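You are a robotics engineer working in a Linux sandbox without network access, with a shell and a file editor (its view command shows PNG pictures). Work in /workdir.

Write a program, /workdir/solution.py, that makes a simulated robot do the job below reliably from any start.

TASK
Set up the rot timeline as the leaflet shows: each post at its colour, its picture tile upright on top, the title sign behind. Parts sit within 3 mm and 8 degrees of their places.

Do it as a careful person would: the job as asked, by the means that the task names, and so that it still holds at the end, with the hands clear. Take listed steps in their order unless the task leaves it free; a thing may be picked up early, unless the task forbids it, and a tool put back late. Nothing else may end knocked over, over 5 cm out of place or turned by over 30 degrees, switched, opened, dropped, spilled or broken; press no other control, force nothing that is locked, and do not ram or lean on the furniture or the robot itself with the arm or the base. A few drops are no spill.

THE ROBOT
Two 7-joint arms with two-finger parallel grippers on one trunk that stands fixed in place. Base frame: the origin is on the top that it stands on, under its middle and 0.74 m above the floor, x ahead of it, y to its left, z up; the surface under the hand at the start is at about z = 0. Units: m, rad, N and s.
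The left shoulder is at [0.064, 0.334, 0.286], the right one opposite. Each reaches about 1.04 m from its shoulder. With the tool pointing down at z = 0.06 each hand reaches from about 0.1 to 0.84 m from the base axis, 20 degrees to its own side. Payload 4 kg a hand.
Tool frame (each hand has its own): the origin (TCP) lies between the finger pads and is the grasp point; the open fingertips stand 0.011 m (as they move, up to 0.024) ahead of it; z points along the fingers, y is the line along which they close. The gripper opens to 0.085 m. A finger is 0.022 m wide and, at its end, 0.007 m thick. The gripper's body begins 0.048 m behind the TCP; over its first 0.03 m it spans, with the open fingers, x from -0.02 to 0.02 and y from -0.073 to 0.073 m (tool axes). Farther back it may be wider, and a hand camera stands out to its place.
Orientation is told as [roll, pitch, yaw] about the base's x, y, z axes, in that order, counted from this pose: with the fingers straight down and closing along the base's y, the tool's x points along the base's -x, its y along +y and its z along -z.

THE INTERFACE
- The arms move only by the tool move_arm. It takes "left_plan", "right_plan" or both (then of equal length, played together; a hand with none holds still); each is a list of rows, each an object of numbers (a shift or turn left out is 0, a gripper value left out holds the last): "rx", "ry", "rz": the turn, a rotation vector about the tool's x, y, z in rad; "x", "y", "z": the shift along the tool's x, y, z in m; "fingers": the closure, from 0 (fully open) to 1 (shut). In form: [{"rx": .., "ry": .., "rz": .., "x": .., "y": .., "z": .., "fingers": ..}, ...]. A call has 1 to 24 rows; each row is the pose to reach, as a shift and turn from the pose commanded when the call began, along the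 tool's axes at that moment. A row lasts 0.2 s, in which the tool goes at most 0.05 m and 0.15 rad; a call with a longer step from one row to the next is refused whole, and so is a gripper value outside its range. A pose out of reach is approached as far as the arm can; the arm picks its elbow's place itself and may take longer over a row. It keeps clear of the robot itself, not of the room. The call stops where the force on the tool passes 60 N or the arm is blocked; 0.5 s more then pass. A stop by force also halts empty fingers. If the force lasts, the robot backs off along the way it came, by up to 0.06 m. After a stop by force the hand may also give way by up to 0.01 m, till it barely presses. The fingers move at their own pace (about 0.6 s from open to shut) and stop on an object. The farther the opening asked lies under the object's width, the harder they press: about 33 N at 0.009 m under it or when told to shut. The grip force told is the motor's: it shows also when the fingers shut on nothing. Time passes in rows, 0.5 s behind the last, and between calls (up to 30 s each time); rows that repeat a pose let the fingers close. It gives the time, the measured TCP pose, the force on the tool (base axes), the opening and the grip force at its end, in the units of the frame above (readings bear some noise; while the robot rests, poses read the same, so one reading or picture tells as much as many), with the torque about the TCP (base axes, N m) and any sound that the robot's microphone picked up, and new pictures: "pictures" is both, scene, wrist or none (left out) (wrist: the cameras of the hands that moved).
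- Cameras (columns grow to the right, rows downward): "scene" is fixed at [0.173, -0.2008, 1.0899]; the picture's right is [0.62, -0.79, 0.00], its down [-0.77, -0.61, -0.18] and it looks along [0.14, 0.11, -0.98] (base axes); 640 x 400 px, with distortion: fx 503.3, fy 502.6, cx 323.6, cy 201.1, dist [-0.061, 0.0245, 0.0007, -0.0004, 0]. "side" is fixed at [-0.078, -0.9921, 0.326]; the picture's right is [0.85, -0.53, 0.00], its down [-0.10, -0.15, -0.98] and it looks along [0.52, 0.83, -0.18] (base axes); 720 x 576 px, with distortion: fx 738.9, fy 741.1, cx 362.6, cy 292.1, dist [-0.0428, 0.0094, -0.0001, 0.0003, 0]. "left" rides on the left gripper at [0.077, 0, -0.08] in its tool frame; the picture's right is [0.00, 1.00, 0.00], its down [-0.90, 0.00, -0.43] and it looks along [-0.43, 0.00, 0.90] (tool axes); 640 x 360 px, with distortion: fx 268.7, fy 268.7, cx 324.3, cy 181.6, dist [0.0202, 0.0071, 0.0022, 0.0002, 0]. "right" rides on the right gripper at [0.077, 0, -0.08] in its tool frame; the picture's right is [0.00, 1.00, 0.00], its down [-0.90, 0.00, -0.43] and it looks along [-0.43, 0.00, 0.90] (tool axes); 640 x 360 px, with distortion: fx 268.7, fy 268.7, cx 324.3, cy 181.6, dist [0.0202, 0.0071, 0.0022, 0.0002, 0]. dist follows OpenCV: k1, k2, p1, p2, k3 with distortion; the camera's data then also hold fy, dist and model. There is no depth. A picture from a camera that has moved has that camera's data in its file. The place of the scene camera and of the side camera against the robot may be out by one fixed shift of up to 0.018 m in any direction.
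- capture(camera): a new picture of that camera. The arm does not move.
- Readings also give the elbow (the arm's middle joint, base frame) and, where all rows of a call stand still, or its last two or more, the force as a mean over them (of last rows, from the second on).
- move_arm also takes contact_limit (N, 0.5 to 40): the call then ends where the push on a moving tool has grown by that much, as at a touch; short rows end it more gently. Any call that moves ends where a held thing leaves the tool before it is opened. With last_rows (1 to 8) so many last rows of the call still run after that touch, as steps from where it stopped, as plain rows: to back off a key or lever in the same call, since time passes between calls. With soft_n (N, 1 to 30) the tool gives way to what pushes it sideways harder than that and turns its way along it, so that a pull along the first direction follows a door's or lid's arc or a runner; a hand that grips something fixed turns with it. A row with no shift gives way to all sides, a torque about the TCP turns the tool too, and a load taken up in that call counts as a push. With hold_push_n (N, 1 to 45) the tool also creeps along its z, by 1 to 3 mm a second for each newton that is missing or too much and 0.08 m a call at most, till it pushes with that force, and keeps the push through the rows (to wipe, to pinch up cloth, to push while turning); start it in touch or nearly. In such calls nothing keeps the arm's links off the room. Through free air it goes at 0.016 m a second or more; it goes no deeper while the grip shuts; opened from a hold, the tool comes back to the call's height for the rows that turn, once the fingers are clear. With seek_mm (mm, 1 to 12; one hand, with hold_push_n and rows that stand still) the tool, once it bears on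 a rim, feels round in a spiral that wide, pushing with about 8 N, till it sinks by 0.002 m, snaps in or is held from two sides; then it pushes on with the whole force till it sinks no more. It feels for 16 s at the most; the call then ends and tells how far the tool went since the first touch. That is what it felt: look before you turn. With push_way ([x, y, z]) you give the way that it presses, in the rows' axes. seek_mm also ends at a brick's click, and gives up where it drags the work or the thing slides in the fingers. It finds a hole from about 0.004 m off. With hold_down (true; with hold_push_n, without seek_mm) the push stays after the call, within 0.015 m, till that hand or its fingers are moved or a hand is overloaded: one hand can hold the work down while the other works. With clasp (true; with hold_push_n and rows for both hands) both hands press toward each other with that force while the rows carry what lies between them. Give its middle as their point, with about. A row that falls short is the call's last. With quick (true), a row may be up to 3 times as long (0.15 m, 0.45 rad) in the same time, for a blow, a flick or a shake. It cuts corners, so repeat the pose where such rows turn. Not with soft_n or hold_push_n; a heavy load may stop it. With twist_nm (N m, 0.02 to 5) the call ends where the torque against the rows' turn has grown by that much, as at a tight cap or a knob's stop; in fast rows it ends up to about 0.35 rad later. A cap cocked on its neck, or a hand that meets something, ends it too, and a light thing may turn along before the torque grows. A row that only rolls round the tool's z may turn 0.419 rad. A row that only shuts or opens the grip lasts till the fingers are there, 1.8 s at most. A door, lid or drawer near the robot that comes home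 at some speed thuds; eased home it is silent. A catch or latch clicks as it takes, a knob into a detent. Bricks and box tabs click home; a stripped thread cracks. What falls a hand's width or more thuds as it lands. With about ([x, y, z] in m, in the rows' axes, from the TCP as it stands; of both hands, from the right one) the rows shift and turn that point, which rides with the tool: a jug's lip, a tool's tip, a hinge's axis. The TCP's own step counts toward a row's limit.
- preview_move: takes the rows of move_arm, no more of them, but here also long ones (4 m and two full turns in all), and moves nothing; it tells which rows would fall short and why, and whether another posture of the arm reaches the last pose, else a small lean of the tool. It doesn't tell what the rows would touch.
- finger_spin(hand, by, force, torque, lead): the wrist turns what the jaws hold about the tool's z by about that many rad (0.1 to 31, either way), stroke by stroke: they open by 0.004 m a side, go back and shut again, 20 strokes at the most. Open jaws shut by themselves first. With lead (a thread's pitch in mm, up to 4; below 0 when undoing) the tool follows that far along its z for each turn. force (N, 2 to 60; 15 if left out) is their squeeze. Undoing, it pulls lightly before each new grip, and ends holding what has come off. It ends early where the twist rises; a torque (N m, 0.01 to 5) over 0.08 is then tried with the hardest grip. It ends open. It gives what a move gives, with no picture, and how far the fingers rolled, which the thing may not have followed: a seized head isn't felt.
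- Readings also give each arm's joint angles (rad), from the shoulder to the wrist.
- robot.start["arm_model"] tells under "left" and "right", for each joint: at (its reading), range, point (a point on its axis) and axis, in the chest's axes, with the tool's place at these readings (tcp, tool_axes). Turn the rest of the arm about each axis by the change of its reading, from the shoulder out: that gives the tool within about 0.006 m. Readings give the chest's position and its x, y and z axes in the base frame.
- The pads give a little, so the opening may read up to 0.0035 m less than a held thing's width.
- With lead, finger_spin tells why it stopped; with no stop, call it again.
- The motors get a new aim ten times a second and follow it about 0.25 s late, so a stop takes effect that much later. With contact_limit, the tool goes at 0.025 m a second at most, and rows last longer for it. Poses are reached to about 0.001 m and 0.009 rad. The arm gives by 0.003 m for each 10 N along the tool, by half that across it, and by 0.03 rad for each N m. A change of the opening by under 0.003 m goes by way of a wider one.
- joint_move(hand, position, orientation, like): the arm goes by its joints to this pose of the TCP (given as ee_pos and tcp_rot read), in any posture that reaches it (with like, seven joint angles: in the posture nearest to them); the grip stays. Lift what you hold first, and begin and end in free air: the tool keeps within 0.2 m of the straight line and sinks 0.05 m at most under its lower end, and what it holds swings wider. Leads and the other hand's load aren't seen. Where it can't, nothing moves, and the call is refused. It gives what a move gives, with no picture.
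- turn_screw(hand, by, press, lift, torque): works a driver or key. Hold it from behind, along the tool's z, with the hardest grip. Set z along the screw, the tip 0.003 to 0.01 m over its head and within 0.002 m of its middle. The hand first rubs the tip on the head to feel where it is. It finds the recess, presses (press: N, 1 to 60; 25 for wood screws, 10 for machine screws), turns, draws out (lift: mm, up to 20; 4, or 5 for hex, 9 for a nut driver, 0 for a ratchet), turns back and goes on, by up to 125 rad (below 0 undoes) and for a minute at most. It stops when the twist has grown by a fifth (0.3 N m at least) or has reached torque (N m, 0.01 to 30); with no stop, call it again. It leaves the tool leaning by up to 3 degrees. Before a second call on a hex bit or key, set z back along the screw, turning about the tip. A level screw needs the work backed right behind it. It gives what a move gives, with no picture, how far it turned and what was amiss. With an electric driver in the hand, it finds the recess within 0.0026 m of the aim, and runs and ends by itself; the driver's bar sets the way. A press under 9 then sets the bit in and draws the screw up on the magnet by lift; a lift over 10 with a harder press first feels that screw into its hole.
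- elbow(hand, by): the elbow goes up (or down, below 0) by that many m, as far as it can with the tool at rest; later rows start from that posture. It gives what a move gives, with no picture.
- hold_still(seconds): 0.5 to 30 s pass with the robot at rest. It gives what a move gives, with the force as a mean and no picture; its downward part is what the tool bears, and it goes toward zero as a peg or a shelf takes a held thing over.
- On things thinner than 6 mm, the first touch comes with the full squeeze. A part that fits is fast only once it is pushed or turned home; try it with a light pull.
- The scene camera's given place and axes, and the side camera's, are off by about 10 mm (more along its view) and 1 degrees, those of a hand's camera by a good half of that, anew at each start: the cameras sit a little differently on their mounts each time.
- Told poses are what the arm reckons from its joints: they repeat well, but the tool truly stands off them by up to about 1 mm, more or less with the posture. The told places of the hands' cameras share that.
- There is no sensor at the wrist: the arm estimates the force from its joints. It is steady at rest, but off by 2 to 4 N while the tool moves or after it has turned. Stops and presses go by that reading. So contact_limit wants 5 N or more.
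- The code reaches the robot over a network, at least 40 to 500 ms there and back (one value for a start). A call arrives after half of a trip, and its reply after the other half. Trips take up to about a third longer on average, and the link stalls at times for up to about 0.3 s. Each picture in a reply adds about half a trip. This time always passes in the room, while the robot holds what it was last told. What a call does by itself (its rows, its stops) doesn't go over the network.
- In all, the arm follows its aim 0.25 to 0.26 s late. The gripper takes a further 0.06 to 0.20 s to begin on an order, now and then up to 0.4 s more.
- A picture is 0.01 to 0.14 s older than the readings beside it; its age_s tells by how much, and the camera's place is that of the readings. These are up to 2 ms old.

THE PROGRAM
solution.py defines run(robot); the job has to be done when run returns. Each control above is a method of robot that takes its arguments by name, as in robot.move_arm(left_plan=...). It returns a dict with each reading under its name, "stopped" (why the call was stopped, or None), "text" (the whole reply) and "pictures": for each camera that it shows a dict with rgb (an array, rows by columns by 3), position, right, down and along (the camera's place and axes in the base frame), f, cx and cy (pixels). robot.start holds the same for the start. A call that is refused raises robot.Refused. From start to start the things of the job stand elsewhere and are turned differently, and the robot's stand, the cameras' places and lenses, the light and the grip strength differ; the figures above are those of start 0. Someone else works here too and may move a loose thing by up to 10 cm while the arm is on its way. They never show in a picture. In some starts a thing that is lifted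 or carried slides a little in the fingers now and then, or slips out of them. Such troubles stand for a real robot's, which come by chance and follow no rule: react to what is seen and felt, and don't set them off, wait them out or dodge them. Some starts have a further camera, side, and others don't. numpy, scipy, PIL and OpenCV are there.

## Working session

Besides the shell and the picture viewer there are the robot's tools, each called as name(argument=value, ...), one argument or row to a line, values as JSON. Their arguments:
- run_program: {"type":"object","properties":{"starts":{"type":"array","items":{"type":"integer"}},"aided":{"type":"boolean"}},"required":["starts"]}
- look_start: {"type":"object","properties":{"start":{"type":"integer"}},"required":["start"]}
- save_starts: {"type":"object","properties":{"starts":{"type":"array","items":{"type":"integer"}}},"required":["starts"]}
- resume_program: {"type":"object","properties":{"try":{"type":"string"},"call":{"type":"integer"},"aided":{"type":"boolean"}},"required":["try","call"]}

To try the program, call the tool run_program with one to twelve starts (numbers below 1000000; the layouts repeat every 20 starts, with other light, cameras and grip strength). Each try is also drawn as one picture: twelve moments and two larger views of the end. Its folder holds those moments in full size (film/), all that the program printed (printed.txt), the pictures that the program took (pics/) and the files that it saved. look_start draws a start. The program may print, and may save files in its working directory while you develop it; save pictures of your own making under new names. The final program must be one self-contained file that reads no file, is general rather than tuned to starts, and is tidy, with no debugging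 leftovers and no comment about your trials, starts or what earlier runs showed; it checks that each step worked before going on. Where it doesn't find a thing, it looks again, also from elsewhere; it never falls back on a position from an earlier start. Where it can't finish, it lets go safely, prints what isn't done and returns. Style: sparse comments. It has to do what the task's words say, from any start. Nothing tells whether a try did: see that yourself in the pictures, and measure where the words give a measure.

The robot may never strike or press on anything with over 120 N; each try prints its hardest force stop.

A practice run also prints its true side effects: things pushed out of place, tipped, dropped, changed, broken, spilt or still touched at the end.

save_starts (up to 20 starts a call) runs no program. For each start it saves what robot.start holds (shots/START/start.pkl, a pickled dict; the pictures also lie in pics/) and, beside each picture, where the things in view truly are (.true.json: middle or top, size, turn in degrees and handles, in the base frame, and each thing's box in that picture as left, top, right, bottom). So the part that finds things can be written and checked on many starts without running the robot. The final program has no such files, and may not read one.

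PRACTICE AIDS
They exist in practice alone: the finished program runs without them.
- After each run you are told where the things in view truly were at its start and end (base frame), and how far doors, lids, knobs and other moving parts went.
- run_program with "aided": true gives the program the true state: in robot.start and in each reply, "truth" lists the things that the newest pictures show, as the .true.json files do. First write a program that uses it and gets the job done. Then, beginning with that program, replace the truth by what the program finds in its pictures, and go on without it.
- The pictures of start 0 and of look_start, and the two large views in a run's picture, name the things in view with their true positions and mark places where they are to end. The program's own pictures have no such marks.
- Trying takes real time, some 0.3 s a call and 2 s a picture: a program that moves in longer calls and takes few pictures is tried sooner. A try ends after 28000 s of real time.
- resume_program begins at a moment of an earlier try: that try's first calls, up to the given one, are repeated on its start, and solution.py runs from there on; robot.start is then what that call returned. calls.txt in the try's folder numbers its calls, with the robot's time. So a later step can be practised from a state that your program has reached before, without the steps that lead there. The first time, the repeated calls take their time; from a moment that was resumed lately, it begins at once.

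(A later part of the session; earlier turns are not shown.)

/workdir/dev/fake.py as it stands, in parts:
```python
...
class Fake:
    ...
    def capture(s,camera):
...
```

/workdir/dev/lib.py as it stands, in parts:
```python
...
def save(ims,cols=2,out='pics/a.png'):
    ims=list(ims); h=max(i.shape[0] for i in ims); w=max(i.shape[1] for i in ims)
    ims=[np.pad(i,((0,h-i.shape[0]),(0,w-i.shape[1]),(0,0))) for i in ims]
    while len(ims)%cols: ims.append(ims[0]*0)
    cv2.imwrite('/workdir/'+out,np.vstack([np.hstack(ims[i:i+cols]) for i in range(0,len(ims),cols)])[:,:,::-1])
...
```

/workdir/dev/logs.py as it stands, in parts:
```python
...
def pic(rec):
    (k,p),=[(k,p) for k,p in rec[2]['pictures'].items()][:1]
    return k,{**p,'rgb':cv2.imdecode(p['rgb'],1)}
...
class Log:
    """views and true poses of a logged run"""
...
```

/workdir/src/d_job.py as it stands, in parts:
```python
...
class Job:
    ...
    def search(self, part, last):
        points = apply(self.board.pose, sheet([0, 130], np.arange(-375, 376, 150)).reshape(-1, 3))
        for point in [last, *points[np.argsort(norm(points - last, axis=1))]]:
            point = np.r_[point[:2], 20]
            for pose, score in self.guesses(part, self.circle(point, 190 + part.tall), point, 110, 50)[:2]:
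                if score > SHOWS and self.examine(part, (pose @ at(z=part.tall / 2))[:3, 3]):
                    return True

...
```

```bash
cd /workdir; awk '/== set_up title sign/{f=1} f' runs/021_start202/debug.txt | head -75 | cut -c1-175 | grep -v "^.*sunk" 
```

```text
[495 732] == set_up title sign 
[495 732] == sight title sign 
[496 733]       go r [355.7 -98.5 237. ] err [0.1 0.  0.9] [ 2. -2.  0.]  q [ 1.3  0.3  0.9  1.8 -0.3  1.1  1.2] w 15.2
[497 735]       go r [ 427.6 -245.   237. ] err [-0.5 -1.1  0.1] [ 0.  0. -2.]  q [ 0.9  0.3  0.9  1.8 -0.3  1.1  1.7] w 15.2
[499 738]       go r [ 547.6 -245.   237.1] err [ 0.3  0.7 -0.3] [-4. -2. -3.]  q [ 0.7  0.6  0.9  1.5 -0.5  1.3  1.8] w 15.2
[500 738]    align title sign q 0.91 [-0.49 -0.49  0.68] [-0.51  0.04  0.14] true d=[-0.16  0.32 -0.18] yaw -90.0 tilt 0
[500 738]    rate [0.44]
[500 738] sight -> True
[500 738] sits False [ 163.49 -400.34   -3.59]
[500 738] == bring title sign 
[500 738] grip right place [ 487.19 -204.95  121.68] [-0.   -0.01 -1.  ] (3, 19)
[501 740]       open r 19 -> 19.2
[502 742]       go r [ 487.2 -204.4  237.8] err [-0.3 -1.  -0.2] [-1.  1.  3.]  q [ 0.9  0.5  0.9  1.6 -0.4  1.2  1.7] w 19.2
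[503 743]       go r [ 487.2 -204.4  186.7] err [ 0.9  0.3 -0.1] [-1.  0.  1.]  q [ 0.8  0.5  0.8  1.7 -0.4  1.1  1.7] w 19.2
[504 746]       go r [ 487.2 -204.9  124.7] err [-0.4  0.6 -0.6] [ 2.  1. -5.]  q [ 0.8  0.6  0.8  1.8 -0.5  0.9  1.8] w 19.2
[505 747]       go r [ 487.2 -204.9  121.7] err [-0.5 -0.2  0.6] [2. 1. 5.]  q [ 0.8  0.6  0.8  1.8 -0.5  0.9  1.8] w 19.2
[506 749]       open r 0 -> 2.8
[507 750]       go r [ 487.  -205.   168.1] err [0.7 0.4 0.5] [-0.  2.  2.]  q [ 0.8  0.6  0.8  1.7 -0.5  1.   1.7] w 2.8
[507 750] == insert right title sign
[508 751]       go r [ 487.7 -204.6  174.6] err [ 0.  -0.2 -0.5] [ 0. -2.  0.]  q [ 0.8  0.6  0.8  1.7 -0.5  1.1  1.7] w 2.8
[509 753]       go r [ 400.8 -204.6  174.6] err [-1.3  0.   0.4] [ 0. -1. -3.]  q [ 1.   0.4  0.9  2.  -0.4  0.9  1.6] w 2.8
[510 756]       go r [400.6 194.7 174.6] err [ 1.   0.1 -0.8] [ 0.  1. -4.]  q [ 1.3  0.9  0.8  1.  -0.6  1.4  0.9] w 2.8
[511 757]       go r [346.7 194.7 174.6] err [ 0.3 -0.5  0.6] [ 0. -2. -4.]  q [ 1.4  0.9  0.8  1.1 -0.6  1.4  0.8] w 2.8
[512 758]       go r [346.7 194.7 154.5] err [0.3 0.5 5.7] [ 1. -0.  6.]  q [ 1.4  0.9  0.8  1.1 -0.6  1.3  0.9] w 2.8
[513 759]       go r [346.7 194.7 154.5] err [0.7 0.7 5.7] [2. 1. 1.]  q [ 1.4  0.9  0.8  1.1 -0.6  1.3  0.9] w 3.1
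[514 760]       go r [346.7 194.7 154.5] err [0.8 1.  5.7] [ 1. -4.  1.]  q [ 1.4  0.9  0.8  1.1 -0.6  1.3  0.9] w 3.1
[515 760]       go r [346.7 194.7 154.5] err [1.2 0.9 5.5] [10. -8.  1.]  q [ 1.4  0.9  0.8  1.2 -0.6  1.3  0.9] w 3.1
[515 760] TROUBLE the right arm falls short
[515 760] == put_back right 
[516 761]       go r [347.9 195.6 175. ] err [ -3.2   0.  -15. ] [-0.  7.  0.]  q [ 1.4  0.9  0.8  1.2 -0.6  1.3  0.9] w 2.8
[517 762]       go r [400.6 195.6 160. ] err [-1.4 -2.9 -7.2] [-16.  16.  -3.]  q [ 1.3  1.   0.8  1.  -0.6  1.4  0.9] w 4.3
[518 763]       go r [400.6 195.6 160. ] err [-0.  -0.3 -0.6] [-5. -5. -4.]  q [ 1.3  1.   0.8  1.  -0.6  1.4  0.9] w 3.7
[519 764]       go r [400.6 195.6 166. ] err [ 0.7 -0.2 -1.3] [ 3. -9.  4.]  q [ 1.3  0.9  0.8  1.  -0.6  1.4  0.9] w 3.1
[520 767]       go r [ 400.8 -205.7  166. ] err [-0.   1.1  1.8] [17.  2. -1.]  q [ 1.   0.4  0.9  2.  -0.4  0.9  1.7] w 2.8
[521 768]       go r [ 400.8 -205.7  176.4] err [-0.9 -1.3 -1.6] [-14.   5.  -1.]  q [ 1.   0.4  0.9  2.  -0.4  0.9  1.6] w 2.8
[522 769]       go r [ 487.8 -205.7  176.4] err [0.4 0.1 0.3] [-4. -0.  0.]  q [ 0.8  0.6  0.9  1.7 -0.5  1.1  1.7] w 2.8
[523 771]       go r [ 487.8 -205.7  145.4] err [ 0.8 -0.1 22. ] [ 4. -2. -1.] touch q [ 0.8  0.6  0.8  1.7 -0.5  1.   1.8] w 2.8
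[524 772]       go r [ 488.6 -205.8  187.4] err [-0.9  1.3  0.5] [-8.  0.  0.]  q [ 0.8  0.5  0.9  1.7 -0.4  1.1  1.7] w 2.8
[525 773]       go r [ 479.7 -204.5  187.9] err [ 0.2 -0.2 -0.5] [0. 0. 0.]  q [ 0.9  0.5  0.9  1.7 -0.4  1.1  1.7] w 2.8
[526 777]       go r [ 479.9 -204.7  163.4] err [ 0.8 -0.2  3.1] [12.  1.  0.]  q [ 0.8  0.5  0.8  1.8 -0.5  1.   1.7] w 2.8
[527 778]       go r [ 480.7 -204.9  178.5] err [-0.9 -0.2 -3.3] [-13.   1.   0.]  q [ 0.9  0.5  0.9  1.8 -0.5  1.1  1.7] w 2.8
[528 779]       go r [ 487.8 -205.5  174.5] err [ 0.3 -0.  -0.1] [ 3. -3. -1.]  q [ 0.8  0.6  0.8  1.7 -0.5  1.1  1.7] w 2.8
[529 780]       go r [ 487.8 -205.5  170.5] err [ 0.2 -0.1  0.2] [ 3. -3. -1.]  q [ 0.8  0.6  0.8  1.7 -0.5  1.   1.7] w 2.8
[530 782]       go r [ 487.8 -205.5  146.5] err [-0.1  0.8 19.2] [10.  2.  1.] touch q [ 0.8  0.6  0.8  1.8 -0.5  1.   1.8] w 2.8
[531 783]       go r [ 487.7 -204.7  177.7] err [ 0.  -0.8  0.4] [-10.  -6.  -0.]  q [ 0.8  0.5  0.8  1.7 -0.5  1.1  1.7] w 2.8
[532 784]       go r [ 487.8 -204.7  174.5] err [ 0.2  0.2 -0.2] [2. 5. 1.]  q [ 0.8  0.6  0.8  1.7 -0.5  1.1  1.7] w 2.8
[533 785]       go r [ 487.8 -204.7  170.5] err [-0.4 -0.6 -0.8] [ 0.  4. -1.]  q [ 0.8  0.6  0.8  1.7 -0.5  1.   1.7] w 2.8
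[534 787]       go r [ 487.8 -204.7  146.5] err [ 0.7  0.3 19.4] [ 5. -2.  1.] touch q [ 0.8  0.6  0.8  1.7 -0.5  1.   1.7] w 2.8
[535 788]       go r [ 488.5 -204.4  177.9] err [-1.  -0.7 -0.1] [-9.  2.  0.]  q [ 0.8  0.5  0.8  1.7 -0.4  1.1  1.7] w 2.8
[536 788]       go r [ 487.8 -206.3  174.5] err [ 0.5  0.1 -0. ] [1. 0. 1.]  q [ 0.8  0.6  0.8  1.7 -0.5  1.1  1.7] w 2.8
[537 790]       go r [ 487.8 -206.3  170.5] err [-0.3 -0.1 -0.4] [ 3. -2.  1.]  q [ 0.8  0.6  0.8  1.7 -0.5  1.   1.7] w 2.8
[538 791]       go r [ 487.8 -206.3  146.5] err [ 0.6  1.3 19. ] [ 8.  4. -4.] touch q [ 0.8  0.6  0.8  1.7 -0.5  1.   1.7] w 2.8
[539 792]       go r [ 488.4 -205.   177.5] err [-0.8 -0.7 -0.2] [-12.  -5.  -1.]  q [ 0.8  0.5  0.8  1.7 -0.4  1.1  1.7] w 2.8
[540 793]       go r [ 488.6 -205.5  174.5] err [0.5 0.1 0.3] [7. 5. 4.]  q [ 0.8  0.6  0.8  1.7 -0.5  1.1  1.7] w 2.8
[541 794]       go r [ 488.6 -205.5  170.5] err [-0.1 -0.  -0.3] [ 3. -3. -4.]  q [ 0.8  0.6  0.8  1.7 -0.5  1.   1.7] w 2.8
[542 796]       go r [ 488.6 -205.5  146.5] err [ 0.6  0.2 19.2] [ 9. -2. -4.] touch q [ 0.8  0.6  0.8  1.7 -0.5  1.   1.7] w 2.8
[543 797]       go r [ 489.2 -205.3  177.7] err [-1.3  0.2  0.4] [-13.  -3.   1.]  q [ 0.8  0.5  0.8  1.7 -0.4  1.1  1.7] w 2.8
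[544 798]       go r [ 487.  -205.5  174.5] err [ 0.6 -0.4 -0. ] [ 0.  2. -4.]  q [ 0.8  0.5  0.8  1.7 -0.4  1.1  1.7] w 2.8
[545 799]       go r [ 487.  -205.5  170.5] err [ 0.3 -0.8 -0.8] [-2.  3. -4.]  q [ 0.8  0.6  0.8  1.7 -0.4  1.   1.7] w 2.8
[546 801]       go r [ 487.  -205.5  146.5] err [ 0.4  0.9 18.6] [10.  3.  6.] touch q [ 0.8  0.6  0.8  1.8 -0.5  1.   1.7] w 2.8
[547 802]       go r [ 487.4 -204.6  177.1] err [-0.3 -0.5 -0.1] [-14.  -5.  -8.]  q [ 0.8  0.5  0.8  1.7 -0.4  1.   1.7] w 2.8
[548 803]       go r [ 488.6 -204.7  174.5] err [-0.5  0.1 -0.2] [8. 3. 6.]  q [ 0.8  0.5  0.8  1.7 -0.4  1.1  1.7] w 2.8
[549 804]       go r [ 488.6 -204.7  170.5] err [ 0.7 -0.6  0.3] [-4. -2. -3.]  q [ 0.8  0.6  0.8  1.7 -0.4  1.   1.7] w 2.8
[550 806]       go r [ 488.6 -204.7  146.5] err [ 0.6  0.6 18.5] [ 5.  2. -1.] touch q [ 0.8  0.6  0.8  1.7 -0.4  1.   1.7] w 2.8
[551 807]       go r [ 489.2 -204.1  177. ] err [-0.6 -0.4  0.2] [-12.  -6.  -1.]  q [ 0.8  0.5  0.8  1.7 -0.4  1.   1.7] w 2.8
[552 808]       go r [ 487.  -206.3  174.5] err [ 0.6 -0.6 -0. ] [ 5.  2. -2.]  q [ 0.8  0.5  0.8  1.7 -0.4  1.   1.7] w 2.8
[553 809]       go r [ 487.  -206.3  170.5] err [-0.3 -0.3 -0.1] [ 5.  2. -2.]  q [ 0.8  0.5  0.8  1.7 -0.4  1.   1.7] w 2.8
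[554 811]       go r [ 487.  -206.3  146.5] err [ 0.4  0.5 17.6] [12.  3. -2.] touch q [ 0.8  0.5  0.7  1.8 -0.4  1.   1.7] w 2.8
```

```bash
cd /workdir; awk '/== set_up title sign/{f=1} f' runs/021_start201/debug.txt | grep -v "  go \|likeness\|guess" | awk '/== set_up green tile/{f=1} f' | head -60 | cut -c1-175
```

```text
[416 594] == set_up green tile 
[416 594] == sight green tile 
[419 597]    align green tile q 0.88 [ 0.19  0.12 -0.49] [ 0.1  -0.47 -0.02] true d=[-0.21 -1.05 -0.78] yaw -91.0 tilt 0
[419 597]    rate [0.31]
[419 597] sight -> True
[419 597] sits False [ 1.01  1.26 -0.45]
[419 597] == bring green tile 
[419 597] TROUBLE the green tile has to wait for more room
[419 597] set_up -> None
[419 597] == set_up yellow tile 
[420 600] == sight yellow tile 
[423 602]    align yellow tile q 0.48 [ 0.05  0.15 -0.37] [-0.16  0.26 -0.29] true d=[-0.49 -0.88 -0.69] yaw -90.0 tilt 0
[423 602]    rate [0.02]
[427 606]    align yellow tile q 0.92 [-0.23 -0.07 -0.38] [ 0.27  0.22 -0.01] true d=[-0.19 -0.56 -0.67] yaw -90.0 tilt 0
[427 606]    rate [0.51]
[427 606] sight -> True
[427 606] sits True [ 0.61  0.76 -0.36]
[427 606] set_up -> None
[427 606] == set_up orange tile 
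[427 606] == sight orange tile 
[430 609]    align orange tile q 0.84 [0.26 0.11 0.09] [-0.03 -0.39 -0.03] true d=[-0.17 -1.11 -1.11] yaw -90.0 tilt 0
[430 609]    rate [0.6]
[430 609] sight -> True
[430 609] sits True [0.7  1.   0.12]
[430 609] set_up -> None
[430 609] == set_up red tile 
[430 609] == sight red tile 
[433 611]    align red tile q 0.86 [0.19 0.18 0.03] [ 0.06 -0.27 -0.02] true d=[-0.65 -1.03 -0.93] yaw -90.0 tilt 0
[433 611]    rate [0.72]
[433 611] sight -> True
[433 611] sits True [1.07 1.1  0.05]
[433 611] set_up -> None
[433 611] == set_up purple tile 
[433 611] == sight purple tile 
[436 614]    align purple tile q 0.95 [ 0.28  0.2  -0.08] [ 0.05 -0.27 -0.02] true d=[-0.14 -0.89 -0.43] yaw -90.0 tilt 0
[436 614]    rate [0.48]
[436 614] sight -> True
[436 614] sits True [ 0.96  0.91 -0.01]
[436 614] set_up -> None
[436 614] == set_up blue tile 
[436 614] == sight blue tile 
[439 616]    align blue tile q 0.90 [ 0.07 -0.2  -0.14] [ 0.   -0.44 -0.01] true d=[-0.35 -1.36 -0.91] yaw -90.0 tilt 0
[439 616]    rate [0.59]
[439 616] sight -> True
[439 616] sits True [ 0.33  0.78 -0.27]
[439 616] set_up -> None
[439 616] == set_up title sign 
[439 616] == sight title sign 
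[444 623]    align title sign q 0.97 [ 0.17  0.   -0.32] [ 0.03 -0.02 -0.05] true d=[-0.01 -0.26  0.58] yaw -90.0 tilt 0
[444 623]    rate [0.34]
[444 623] sight -> True
[444 623] sits True [ 0.42  0.34 -0.  ]
[444 623] set_up -> None
[444 623] == set_up green tile 
[444 623] == find green tile 
[444 623] == follow_kit 
[445 628]        elbow right
[451 638]        elbow right
[452 640]        joint_move right
[456 652]    spot 0.74 [318. -12.]
```

```bash
cd /workdir; grep "^\[419 \|^\[427 " runs/021_start201/debug.txt | cut -c1-150;  awk '/^\[456 652\]/{f=1} f' runs/021_start201/debug.txt | grep "== \|TROUBLE\|-> [TF]\|likeness\|sits" | head -40 | cut -c1-100; cd dev; cat > t24.py <<'E'
from t6 import *
G=Log('021_start202')
for i in range(509,521):
    r=G.L[i][2]; print(i,G.L[i][0],r.get('stopped'),r['right_ee_pos'],r['right_force'],r['right_moment'],r['right_opening'],r['right_elbow'],r['right_joint angles']); 
    print('     ',[l for l in r['text'].split('\n') if not l.startswith(('left','right','time','chest'))])
G=Log('021_start201'); ims=[pic(G.L[j])[1]['rgb'] for j in (419,423)]
save(ims,2)
E
python3 t24.py | cut -c1-260
```

```text
[419 597]    align green tile q 0.88 [ 0.19  0.12 -0.49] [ 0.1  -0.47 -0.02] true d=[-0.21 -1.05 -0.78] yaw -91.0 tilt 0
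[419 597]    rate [0.31]
[419 597]    likeness 0.05
[419 597]    likeness -0.33
[419 597]    likeness 0.52
[419 597]    likeness -0.08
[419 597] sight -> True
[419 597] sits False [ 1.01  1.26 -0.45]
[419 597] == bring green tile 
[419 597] TROUBLE the green tile has to wait for more room
[419 597] set_up -> None
[419 597] == set_up yellow tile 
[427 606]    align yellow tile q 0.92 [-0.23 -0.07 -0.38] [ 0.27  0.22 -0.01] true d=[-0.19 -0.56 -0.67] yaw -90.0 tilt 0
[427 606]    rate [0.51]
[427 606]    likeness 0.88
[427 606]    likeness 0.44
[427 606]    likeness 0.49
[427 606]    likeness 0.49
[427 606] sight -> True
[427 606] sits True [ 0.61  0.76 -0.36]
[427 606] set_up -> None
[427 606] == set_up orange tile 
[427 606] == sight orange tile 
[468 672] == examine green tile  
[482 695]    likeness 0.77
[482 695]    likeness 0.0
[482 695]    likeness 0.7
[482 695]    likeness 0.72
[482 695]    likeness -0.21
[482 695]    likeness 0.0
[482 695]    likeness -0.21
[482 695]    likeness -0.27
[482 695]    likeness 0.43
[482 695]    likeness 0.0
[482 695]    likeness 0.44
[482 695]    likeness 0.41
[482 695]    likeness -0.27
[482 695]    likeness 0.0
[482 695]    likeness -0.2
[482 695]    likeness -0.17
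[482 695] examine -> True
[482 695] sits True [ 0.65  0.95 -0.76]
[482 695] == set_up green tile 
[482 695] == sight green tile 
[486 705]    likeness 0.41
[486 705]    likeness -0.3
[486 705]    likeness 0.7
[486 705]    likeness -0.13
[486 705] sight -> True
[486 705] sits False [ 0.44  1.14 -1.05]
[486 705] == bring green tile 
[486 705] == drag green tile 
[495 727] == find green tile 
[495 727] == follow_kit 
[513 756] == examine green tile  
[523 774] examine -> False
[523 774] == examine green tile  
[536 794] examine -> False
[550 816] == examine green tile  
[564 839] examine -> False
[564 839] == examine green tile  
[578 860] examine -> False
[601 906] == examine green tile  
509 move_arm None [0.3995, -0.2046, 0.175] [1.6, 0.1, -2.0] [0.02, 0.2, -0.27] 0.0028 [0.1478, -0.1941, 0.6741] [1.045, 0.384, 0.918, 2.005, -0.382, 0.929, 1.642]
      []
510 move_arm None [0.4016, 0.1948, 0.1738] [-0.4, -1.4, -1.9] [-0.04, 0.08, -0.12] 0.0028 [0.1629, -0.0042, 0.5319] [1.286, 0.935, 0.761, 0.965, -0.597, 1.428, 0.894]
      []
511 move_arm None [0.347, 0.1942, 0.1752] [0.4, -0.1, -1.8] [-0.11, 0.07, -0.25] 0.0028 [0.1199, -0.013, 0.556] [1.407, 0.864, 0.759, 1.121, -0.564, 1.351, 0.85]
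      []
512 move_arm None [0.347, 0.1952, 0.1602] [-0.7, -2.7, 9.2] [-0.13, -0.01, -0.1] 0.0028 [0.1181, -0.0069, 0.549] [1.415, 0.885, 0.771, 1.141, -0.59, 1.325, 0.874]
      []
513 move_arm None [0.3474, 0.1954, 0.1602] [-0.5, -2.0, 16.8] [-0.42, -0.04, -0.14] 0.0031 [0.119, -0.0069, 0.549] [1.412, 0.885, 0.768, 1.14, -0.59, 1.325, 0.871]
      []
514 move_arm None [0.3475, 0.1957, 0.1602] [-0.4, -3.0, 24.3] [-0.4, 0.06, -0.06] 0.0031 [0.118, -0.0069, 0.5491] [1.414, 0.885, 0.768, 1.141, -0.586, 1.319, 0.869]
      []
515 move_arm None [0.3479, 0.1956, 0.16] [0.0, -1.9, 32.4] [-0.18, 0.16, -0.18] 0.0031 [0.117, -0.0079, 0.5509] [1.415, 0.878, 0.766, 1.155, -0.588, 1.304, 0.874]
      []
516 move_arm None [0.3447, 0.1956, 0.16] [0.7, 0.7, 10.2] [0.04, 0.26, -0.29] 0.0028 [0.117, -0.009, 0.5521] [1.417, 0.874, 0.759, 1.159, -0.585, 1.306, 0.871]
      []
517 move_arm None [0.3992, 0.1927, 0.1528] [-2.1, -1.4, 2.7] [-0.01, -0.05, -0.24] 0.0043 [0.1652, 0.0021, 0.5221] [1.285, 0.963, 0.756, 0.981, -0.609, 1.41, 0.902]
      []
518 move_arm None [0.4006, 0.1953, 0.1594] [-0.7, -1.2, -1.5] [0.0, 0.05, -0.33] 0.0037 [0.1603, 0.0001, 0.5271] [1.297, 0.951, 0.763, 0.99, -0.6, 1.396, 0.897]
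      []
519 move_arm None [0.4013, 0.1954, 0.1647] [0.2, -0.7, -2.2] [-0.03, 0.08, -0.28] 0.0031 [0.1599, -0.0027, 0.5311] [1.295, 0.939, 0.761, 0.993, -0.599, 1.393, 0.906]
      []
520 move_arm None [0.4008, -0.2046, 0.1678] [0.0, 2.0, 0.9] [0.28, 0.12, -0.25] 0.0028 [0.1561, -0.196, 0.6731] [0.997, 0.389, 0.876, 2.016, -0.405, 0.908, 1.67]
      []
```

View /workdir/pics/a.png

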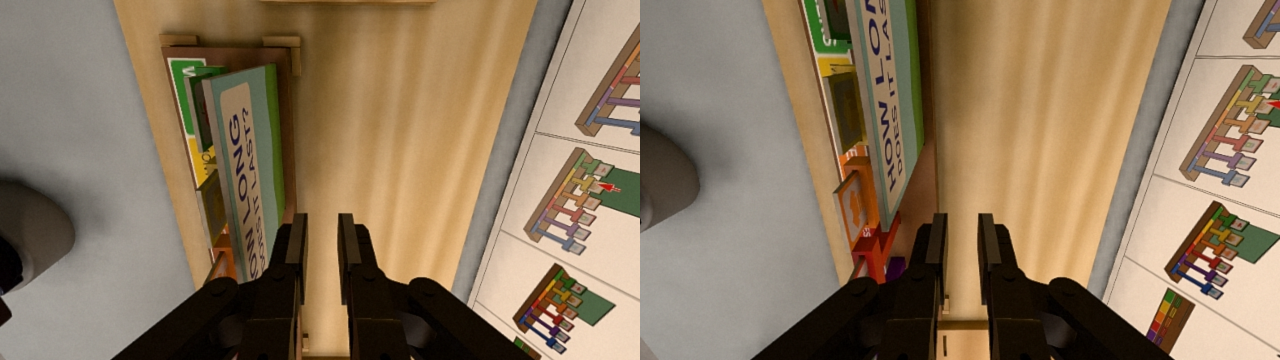

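```bash
cd /workdir; cat > solution.py <<'E'
def run(robot):
    print(robot.start['right_ee_pos'], robot.start['right_opening'])
    for cam in ('right', 'scene'):
        r = robot.capture(camera=cam)
        print([t for t in r['truth'] if t['name'] == 'title sign'])
E
```

```text
(no output)
```

resume_program(
  try="021_start202",
  call=511,
  aided=true,
)

```text
start 202: the program ran to its end; ended at 757 s after 2 calls; force stops 0; side effects: timeline sign is still touched; picture: runs/022_start202/film.png
truly, at the start (base frame, m): green post middle [0.335, 0.385, 0.035], turned -90.0 degrees; apple core tile middle [0.415, -0.205, 0.034], turned -90.0 degrees; yellow post middle [0.335, 0.325, 0.042], turned -90.0 degrees; carton tile middle [0.335, -0.145, 0.034], turned -90.0 degrees; orange post middle [0.335, 0.445, 0.049], turned -90.0 degrees; shirt tile middle [0.415, -0.265, 0.034], turned -90.0 degrees; red post middle [0.415, 0.325, 0.056], turned -90.0 degrees; tin can tile middle [0.335, -0.205, 0.034], turned -90.0 degrees; purple post middle [0.415, 0.445, 0.063], turned -90.0 degrees; bottle tile middle [0.415, -0.145, 0.034], turned -90.0 degrees; blue post middle [0.415, 0.385, 0.07], turned -90.0 degrees; cracked cup tile middle [0.335, -0.265, 0.034], turned -90.0 degrees; title sign middle [0.487, -0.205, 0.08], turned -90.0 degrees; timeline leaflet middle [0.625, 0.09, 0.133], turned -90.0 degrees; timeline board middle [0.36, 0.09, 0.014], turned -90.0 degrees; timeline base middle [0.29, 0.09, 0.019], turned -90.0 degrees
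truly, at the end (base frame, m): green post middle [0.29, 0.23, 0.04], turned -90.0 degrees; apple core tile middle [0.29, 0.231, 0.074], turned 90.0 degrees; yellow post middle [0.29, 0.175, 0.047], turned -90.0 degrees; carton tile middle [0.29, 0.174, 0.088], turned -90.0 degrees; orange post middle [0.29, 0.119, 0.054], turned -90.0 degrees; shirt tile middle [0.29, 0.119, 0.102], turned -90.0 degrees; red post middle [0.29, 0.062, 0.061], turned -90.0 degrees; tin can tile middle [0.29, 0.062, 0.116], turned -90.0 degrees; purple post middle [0.29, 0.006, 0.068], turned -90.0 degrees; bottle tile middle [0.29, 0.006, 0.13], turned -90.0 degrees; blue post middle [0.29, -0.05, 0.075], turned -90.0 degrees; cracked cup tile middle [0.29, -0.049, 0.144], turned -90.0 degrees; title sign middle [0.346, 0.159, 0.09], turned -90.0 degrees; timeline base middle [0.29, 0.09, 0.019], turned -90.0 degrees; timeline board middle [0.36, 0.09, 0.014], turned -90.0 degrees; orange t-shirt middle [0.304, 0.657, 0.03], its own corners (two of the hem, then the upper outer ends) [[0.336, 0.668, 0.009], [0.31, 0.675, 0.001], [0.245, 0.743, 0.001], [0.331, 0.557, 0.002]], the middle of its top edge [0.26, 0.64, 0.002], 22% lying open
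[0.347, 0.1944, 0.1752] 0.0028
[{'name': 'title sign', 'centre': [0.346, 0.159, 0.09], 'size': [0.12, 0.003, 0.135], 'yaw': -90.0, 'tilt': 1, 'foot_top_z': [0.022, 0.158]}]
[{'name': 'title sign', 'centre': [0.346, 0.159, 0.09], 'size': [0.12, 0.003, 0.135], 'yaw': -90.0, 'tilt': 1, 'foot_top_z': [0.022, 0.157]}]
```

```bash
cd /workdir/dev; ls ../runs/022_start202/pics; cat > t24.py <<'E'
from t6 import *
ims=[cv2.imread(sorted(glob.glob('/workdir/runs/022_start202/pics/*right.png'))[-1])[...,::-1]]
for run in ('021_start201','014_start18','014_start45'):
    G=Log(run); m=re.search(r'== insert right title sign.*?\[(\d+) \d+\]    align title sign[^\n]*',G.txt,re.S); print(m[0][-130:]); ims.append(pic(G.L[int(m[1])])[1]['rgb'])
save(ims,2)
E
python3 t24.py; grep -h -A12 "== insert right title sign" ../runs/01[0-9]_*/debug.txt ../runs/021*/debug.txt | grep "align title" | sed 's/.*align title sign//' | awk '{print}' | cut -c1-120 | python3 -c "
import sys,re,numpy as np
for l in sys.stdin:
    m=re.match(r' q (\S+) \[(.*?)\] \[(.*?)\] true d=\[(.*?)\]',l)
    if m:
        a=np.array(m[2].split(),float); d=np.array(m[4].split(),float)
        if abs(a).max()>2.5 or abs(d).max()>2.5: print(l.strip())
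"
```

```text
565_right.json
565_right.png
566_scene.json
566_scene.png
.7] w 2.7
[402 574]    align title sign q 0.97 [-0.34 -0.33 -0.3 ] [ 0.09 -0.13  0.03] true d=[ 0.43 -0.75  1.86] yaw -90.0 tilt 0
8] w 2.8
[648 1050]    align title sign q 0.92 [-0.17 -0.21  0.63] [ 0.03 -0.1   0.15] true d=[ 0.18 -0.54 -0.27] yaw -90.0 tilt 0
  1. ] w 2.9
[399 517]    align title sign q 0.97 [-0.25  0.1   0.3 ] [0.04 0.07 0.07] true d=[ 0.35 -0.61  0.44] yaw -90.0 tilt 0
q 0.82 [ 0.16  0.06 -0.01] [0.02 0.02 0.07] true d=[-0.37 -0.17 -2.53] yaw -90.0 tilt 1
q 0.78 [-0.2   0.06 -0.02] [ 0.07 -0.09 -0.02] true d=[-0.2   0.72 -5.13] yaw -91.0 tilt 0
q 1.00 [ 0.19 -0.64  0.06] [ 0.19 -0.14 -0.01] true d=[-0.23 -0.43 -5.17] yaw -90.0 tilt 1
q 0.77 [ 0.2   0.29 -0.03] [ 0.29 -0.16 -0.06] true d=[ 0.12 -2.9  -3.91] yaw -90.0 tilt 1
q 0.82 [ 0.06  0.28 -0.03] [ 0.25 -0.11  0.  ] true d=[ 0.03 -3.72 -5.81] yaw -90.0 tilt 0
q 0.96 [-0.55  0.59  2.14] [0.11 0.22 0.04] true d=[ 0.55 -0.58 -2.9 ] yaw -90.0 tilt 1
q 0.51 [-0.79 -1.69  0.67] [0.01 0.5  0.  ] true d=[ -8.87   0.82 -24.34] yaw -90.0 tilt 11
q 0.87 [0.09 0.58 1.66] [ 0.06 -0.07  0.04] true d=[-1.6  -0.62 -2.74] yaw -90.0 tilt 1
q 0.94 [  0.01   0.54 -15.7 ] [-0.2   0.02  0.06] true d=[-0.59  0.37 -1.85] yaw -90.0 tilt 0
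q 0.92 [ 0.26  0.08 -2.79] [ 0.04 -0.08  0.03] true d=[-0.28 -0.34 -0.85] yaw -90.0 tilt 1
q 0.93 [-0.14 -0.18 -4.25] [-0.07 -0.11  0.06] true d=[-0.06 -0.22  1.12] yaw -90.0 tilt 0
q 0.83 [-0.09 -0.11 -3.29] [-0.11  0.12 -0.04] true d=[ 0.54  0.79 -1.15] yaw -90.0 tilt 0
q 0.99 [ 0.04 -0.69 -4.79] [-0.01  0.05 -0.06] true d=[0.52 0.31 1.34] yaw -90.0 tilt 0
q 0.79 [ 0.37 -0.64 -2.38] [-0.1  -0.45  0.11] true d=[-0.49  0.48  2.58] yaw -90.0 tilt 0
```

View /workdir/pics/a.png

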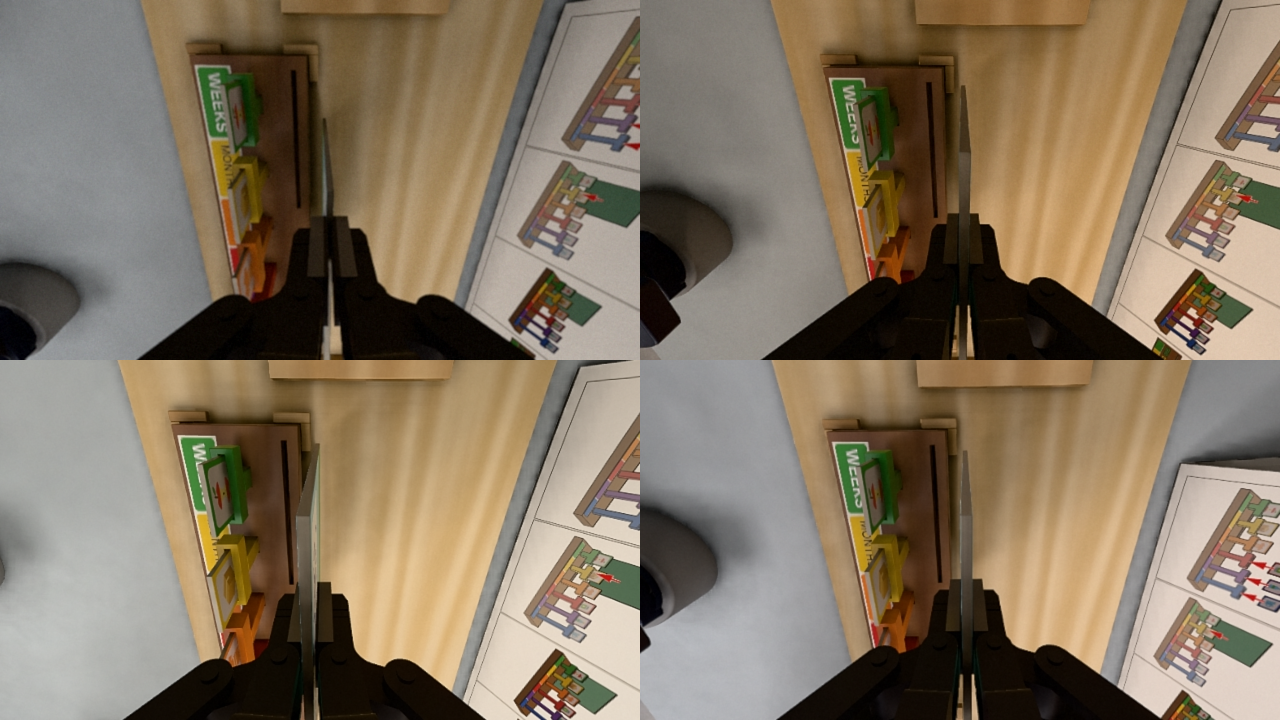

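```bash
cd /workdir && cat src/a_geom.py && cat dev/build.sh
```

```text
"""Builds the rot timeline: six posts, their picture tiles, then the title sign. Lengths are in mm."""
import itertools
from contextlib import suppress

import cv2
import numpy as np
from scipy.ndimage import gaussian_filter1d
from scipy.optimize import least_squares, linear_sum_assignment
from scipy.spatial.transform import Rotation

inv, norm = np.linalg.inv, np.linalg.norm
DEG = np.pi / 180
RNG = np.random.default_rng(0)


class Trouble(Exception):
    """A step did not work."""


class OutOfReach(Trouble):
    """An arm did not get to where it was sent."""


class Impasse(Trouble):
    """A step cannot work as things lie now."""


# ---------------------------------------------------------------- geometry

def frame(shift=(0, 0, 0), turn=(0, 0, 0)):
    shift = np.asarray(shift, float)
    pose = np.zeros(shift.shape[:-1] + (4, 4))
    pose[..., :3, :3] = Rotation.from_rotvec(turn).as_matrix()
    pose[..., :3, 3], pose[..., 3, 3] = shift, 1
    return pose


def axes(x, y, z, shift=(0, 0, 0)):
    return frame(shift, Rotation.from_matrix(np.column_stack([x, y, z])).as_rotvec())


def at(x=0, y=0, z=0):
    return frame((x, y, z))


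def spun(x=0, y=0, z=0):
    return frame(turn=(x, y, z))


def apply(pose, points):
    return points @ np.swapaxes(pose[..., :3, :3], -1, -2) + pose[..., None, :3, 3]


def turn_of(pose):
    return Rotation.from_matrix(pose[..., :3, :3]).as_rotvec()


def wrap(angle):
    return (angle + np.pi) % (2 * np.pi) - np.pi


def levelled(pose, pivot):
    """The pose with its most upright axis set plumb, if it nearly is."""
    axis = pose[:3, np.abs(pose[2, :3]).argmax()]
    turn = np.cross(axis * np.sign(axis[2]), [0, 0, 1])
    point = (pose @ at(*pivot))[:3, 3]
    return frame(point, turn) @ at(*-point) @ pose if norm(turn) < 6 * DEG else pose


def block(x, y, long_x, long_y, low, high):
    return [[x - long_x / 2, y - long_y / 2, low], [x + long_x / 2, y + long_y / 2, high]]


def outline(boxes, spacing):
    """Points along the edges of boxes. For each also: its edge's direction, the way into its box,
    whether that box is flat (a mark on a surface), and a weight."""
    found = []
    for low, high in np.array(boxes, float):
        for axis in np.flatnonzero(high > low):
            way, end = np.eye(3)[axis], min(0.75 * spacing, (high[axis] - low[axis]) / 3)
            count = int((high[axis] - low[axis] - 2 * end) / spacing) + 2
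            run = np.linspace(low[axis] + end, high[axis] - end, count)
            for point in itertools.product(*[run if k == axis else sorted({low[k], high[k]}) for k in range(3)]):
                inward = np.sign((low + high) / 2 - point) * (1 - way)
                found.append((*point, *way, *inward, (low == high).any(), count ** -0.7))
    found = np.reshape(found, (-1, 11))
    return found[:, :3], found[:, 3:6], found[:, 6:9], found[:, 9:10], found[:, 10]


class Body:
    """A rigid thing made of boxes, with the outlines that it shows to a camera."""

    def __init__(self, boxes, pose=None, outlines=(), spacing=2.5):
        self.boxes, self.pose, self.spacing = np.array(boxes, float), pose, spacing
        self.points, self.ways, inwards, marked, self.weights = outline(outlines, spacing)
        self.darker = inwards * marked

    def hides(self, eye, points, grow):
        back = inv(self.pose)
        eye = apply(back, eye[None])[0]
        ray = (apply(back, points) - eye + 1e-9)[:, None]
        a, b = (self.boxes[:, 0] - grow - eye) / ray, (self.boxes[:, 1] + grow - eye) / ray
        enter, leave = np.minimum(a, b).max(2), np.maximum(a, b).min(2)
        return ((enter < leave) & (enter < 1) & (enter > 0)).any(1)

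    def gap(self, other, poses):
        """Least clearance to another body at each of these poses (below 0: overlap)."""
        poses = inv(other.pose) @ np.reshape(poses, (-1, 4, 4))
        own = np.swapaxes(poses[:, :3, :3], 1, 2)
        fixed = np.broadcast_to(np.eye(3), own.shape)
        ways = np.concatenate([own, fixed, np.cross(own[:, :, None], fixed[:, None]).reshape(-1, 9, 3) + 1e-9], 1)
        ways /= norm(ways, axis=2, keepdims=True)
        middle = ways @ np.swapaxes(apply(poses, self.boxes.mean(1)), 1, 2)
        reach = np.abs(ways @ poses[:, :3, :3]) @ np.ptp(self.boxes, axis=1).T / 2
        apart = np.abs(middle[..., None] - (ways @ other.boxes.mean(1).T)[:, :, None])
        apart -= reach[..., None] + (np.abs(ways) @ np.ptp(other.boxes, axis=1).T / 2)[:, :, None]
        return apart.max(1).min((1, 2))

    def corners(self):
        return np.array([list(itertools.product(*box.T)) for box in self.boxes])

    def height(self, xy):
        """The body's top over these points (0 beside it); meant for bodies that stand upright."""
        local = ((xy - self.pose[:2, 3]) @ self.pose[:2, :2])[..., None, :]
        over = ((local > self.boxes[:, 0, :2]) & (local < self.boxes[:, 1, :2])).all(-1)
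        return (over * (self.boxes[:, 1, 2] + self.pose[2, 3])).max(-1)


def fingertips(width):
    """How far the fingertips stand ahead of the TCP at this opening."""
    return np.sqrt(57.5 ** 2 - (width / 2 - 5.5) ** 2) - 33


def hand_body(width, pose=None):
    tip, w = fingertips(width), width / 2
    finger = [[[-11, w, tip - 38], [11, w + 7.5, tip]],
              [[-11, w, tip - 38], [11, w + 15, tip - 19]],
              [[-19.5, w, tip - 58], [19.5, w + 32, tip - 38]],
              [[-19.5, 0, -58], [19.5, min(w + 48, 73), min(tip - 50, -37)]]]
    mirrored = [[[a[0], -b[1], a[2]], [b[0], -a[1], b[2]]] for a, b in finger]
    return Body(finger + mirrored + [block(0, 0, 40, 126 + width / 4, -92, -48), block(0, 0, 92, 92, -330, -90),
                                     block(77, 0, 62, 36, -115, -73), block(-50, 0, 24, 36, -118, -80),
                                     block(60, 0, 50, 96, -170, -140)], pose)


# ---------------------------------------------------------------- the kit, from the base's middle at table height

COLOURS = ['green', 'yellow', 'orange', 'red', 'purple', 'blue']
PAINTS = np.array([(53, 138, 42), (225, 186, 28), (231, 126, 36), (204, 54, 47), (121, 77, 170), (56, 104, 202)])
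HUE_SPREADS = (35, 13, 13, 16, 35, 28)
# The share of red, green and blue light that a tile's border takes away, against the white panel inside it.
INKS = np.array([(59, 30, 75), (-2, 10, 99), (-2, 41, 91), (10, 63, 77), (50, 73, 46), (73, 64, 24)]) / 100
BROWN = (135, 85, 50)
STATIONS = [140 - 56 * i for i in range(6)]
BOARD_TOP, RACK_TOP, BASE_TOP = 8, 22, 30
LABEL_X, LABEL_TOP = -28, 30.8
SIGN_SLOT = (33, 105)
POST_SITES = [(x, y, 11) for x in (45, 125) for y in (235, 295, 355)]
TILE_SITES = [(x, y, 14) for x in (45, 125) for y in (-235, -295, -355)]
SIGN_SITE, SIGN_RACK_TOP = (197, -295, 12), 28
TABLE = [block(0, 0, 3000, 3000, -50, 0)]
MAST = [block(50, 0, 90, 90, 0, 900)]
BOARD = [block(70, 0, 300, 800, 0, BOARD_TOP), block(85, 295, 120, 180, 0, RACK_TOP),
         block(85, -295, 120, 180, 0, RACK_TOP), block(197, -295, 26, 140, 0, SIGN_RACK_TOP)]
CLEATS = [block(x, y, 26, 26, 0, 14) for x in (-37, 37) for y in (-169, 169)]
BOARD_MIDDLE, BOARD_HALF = at(70, 0, BOARD_TOP), (159, 411)
LEAFLET = [block(385 + 15 * k, 0, 310 - 30 * k, 560, 0, 45 * (k + 1)) for k in range(6)]
BASE = [block(0, 0, 86, 350, BOARD_TOP, BASE_TOP)]
BASE_MARKS = ([block(0, y, 15, 15, BASE_TOP, BASE_TOP) for y in STATIONS]
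              + [block(LABEL_X, y, 24.5, 53.2, LABEL_TOP, LABEL_TOP) for y in STATIONS]
              + [block(*SIGN_SLOT, 4, 121, BASE_TOP, BASE_TOP)])


class Part(Body):
    """A piece of the model. Its origin is under its foot, x runs through its thickness and z up."""

    def __init__(self, kind, index=0):
        self.kind, self.index, self.picture = kind, index, None
        self.lost = self.done = False
        self.failures, self.put_off, self.misses = 0, 0, []
        self.name = 'title sign' if kind == 'sign' else f'{COLOURS[index]} {kind}'
        self.thick, self.wide, self.tall, self.depth = {
            'post': (14, 48, 48 + 14 * index, 14), 'tile': (3, 40, 40, 10), 'sign': (3, 120, 135, 14)}[kind]
        # How far a hand draws back to be free of it, and how far it can slide in the fingers and still be held.
        self.standoff, self.slack = (65, 28) if kind == 'sign' else (40, 6)
        top, marks = self.tall, []
        boxes = [block(0, 0, 3, self.wide, 0, top)]
        if kind == 'post':
            boxes = [block(0, 0, 13.7, 47.6, top - 15.3, top), block(0, 0, 13.5, 13.5, 0, top - 15.3)]
            marks = [block(0, 0, 4, 41, top, top)]
        if kind == 'tile':
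            marks = [block(x, 0, 0, 33, 3.5, 36.5) for x in (-1.5, 1.5)]
        super().__init__(boxes, None, boxes + marks, 5 if kind == 'sign' else 2)
        self.darker *= -1 if kind == 'tile' else 1
        self.rim = outline(boxes, 14) if kind == 'post' else outline([block(0, 0, 0, 33, 3.5, 36.5)], 7)

    def probes(self, poses, eye):
        """For each pose, pairs of points on and beside the part's colour, and how plainly the eye sees each pair."""
        sight = apply(inv(poses), eye[None]) - [0, 0, self.tall / 2]
        sight /= norm(sight, axis=2, keepdims=True)
        points, ways, inwards = self.rim[:3]
        if self.kind == 'post':
            across = np.cross(ways, sight)
            weights = norm(across, axis=2) + 1e-6
            across *= (3 * np.sign((across * inwards).sum(2)) / weights)[..., None]
            weights *= (inwards * sight + ways).prod(2) < 0
            return apply(poses, points + across), apply(poses, points - across), weights
        on, off = points - 1.75 * inwards, points + 2 * inwards
        if self.kind == 'sign':
            on, off = [np.array([(0, y, z) for y in range(-50, 51, 20)]) for z in (22, 55)]
        face = 1.5 * np.sign(sight) * [1, 0, 0]
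        weights = norm(np.cross(off - on, sight), axis=2) / norm(off - on, axis=1)
        return apply(poses, on + face), apply(poses, off + face), weights * np.minimum(3 * np.abs(sight[..., 0]), 1)

    def point(self, height):
        return (self.pose @ at(z=height))[:3, 3]

    def berth(self):
        """The gap that a hand keeps to other parts while it fetches this one: less each time that it had to wait."""
        return np.clip(6 - 2 * self.put_off, 0, 4)
#!/bin/bash
# build.sh            -> clean solution ; build.sh dev [exp.py] -> with harness
cd /workdir; cat src/*.py > solution.py
if [ "$1" = dev ]; then cat dev/harness.py $2 >> solution.py; fi
python3 -c "import ast;ast.parse(open('/workdir/solution.py').read())"; wc -l solution.py
```

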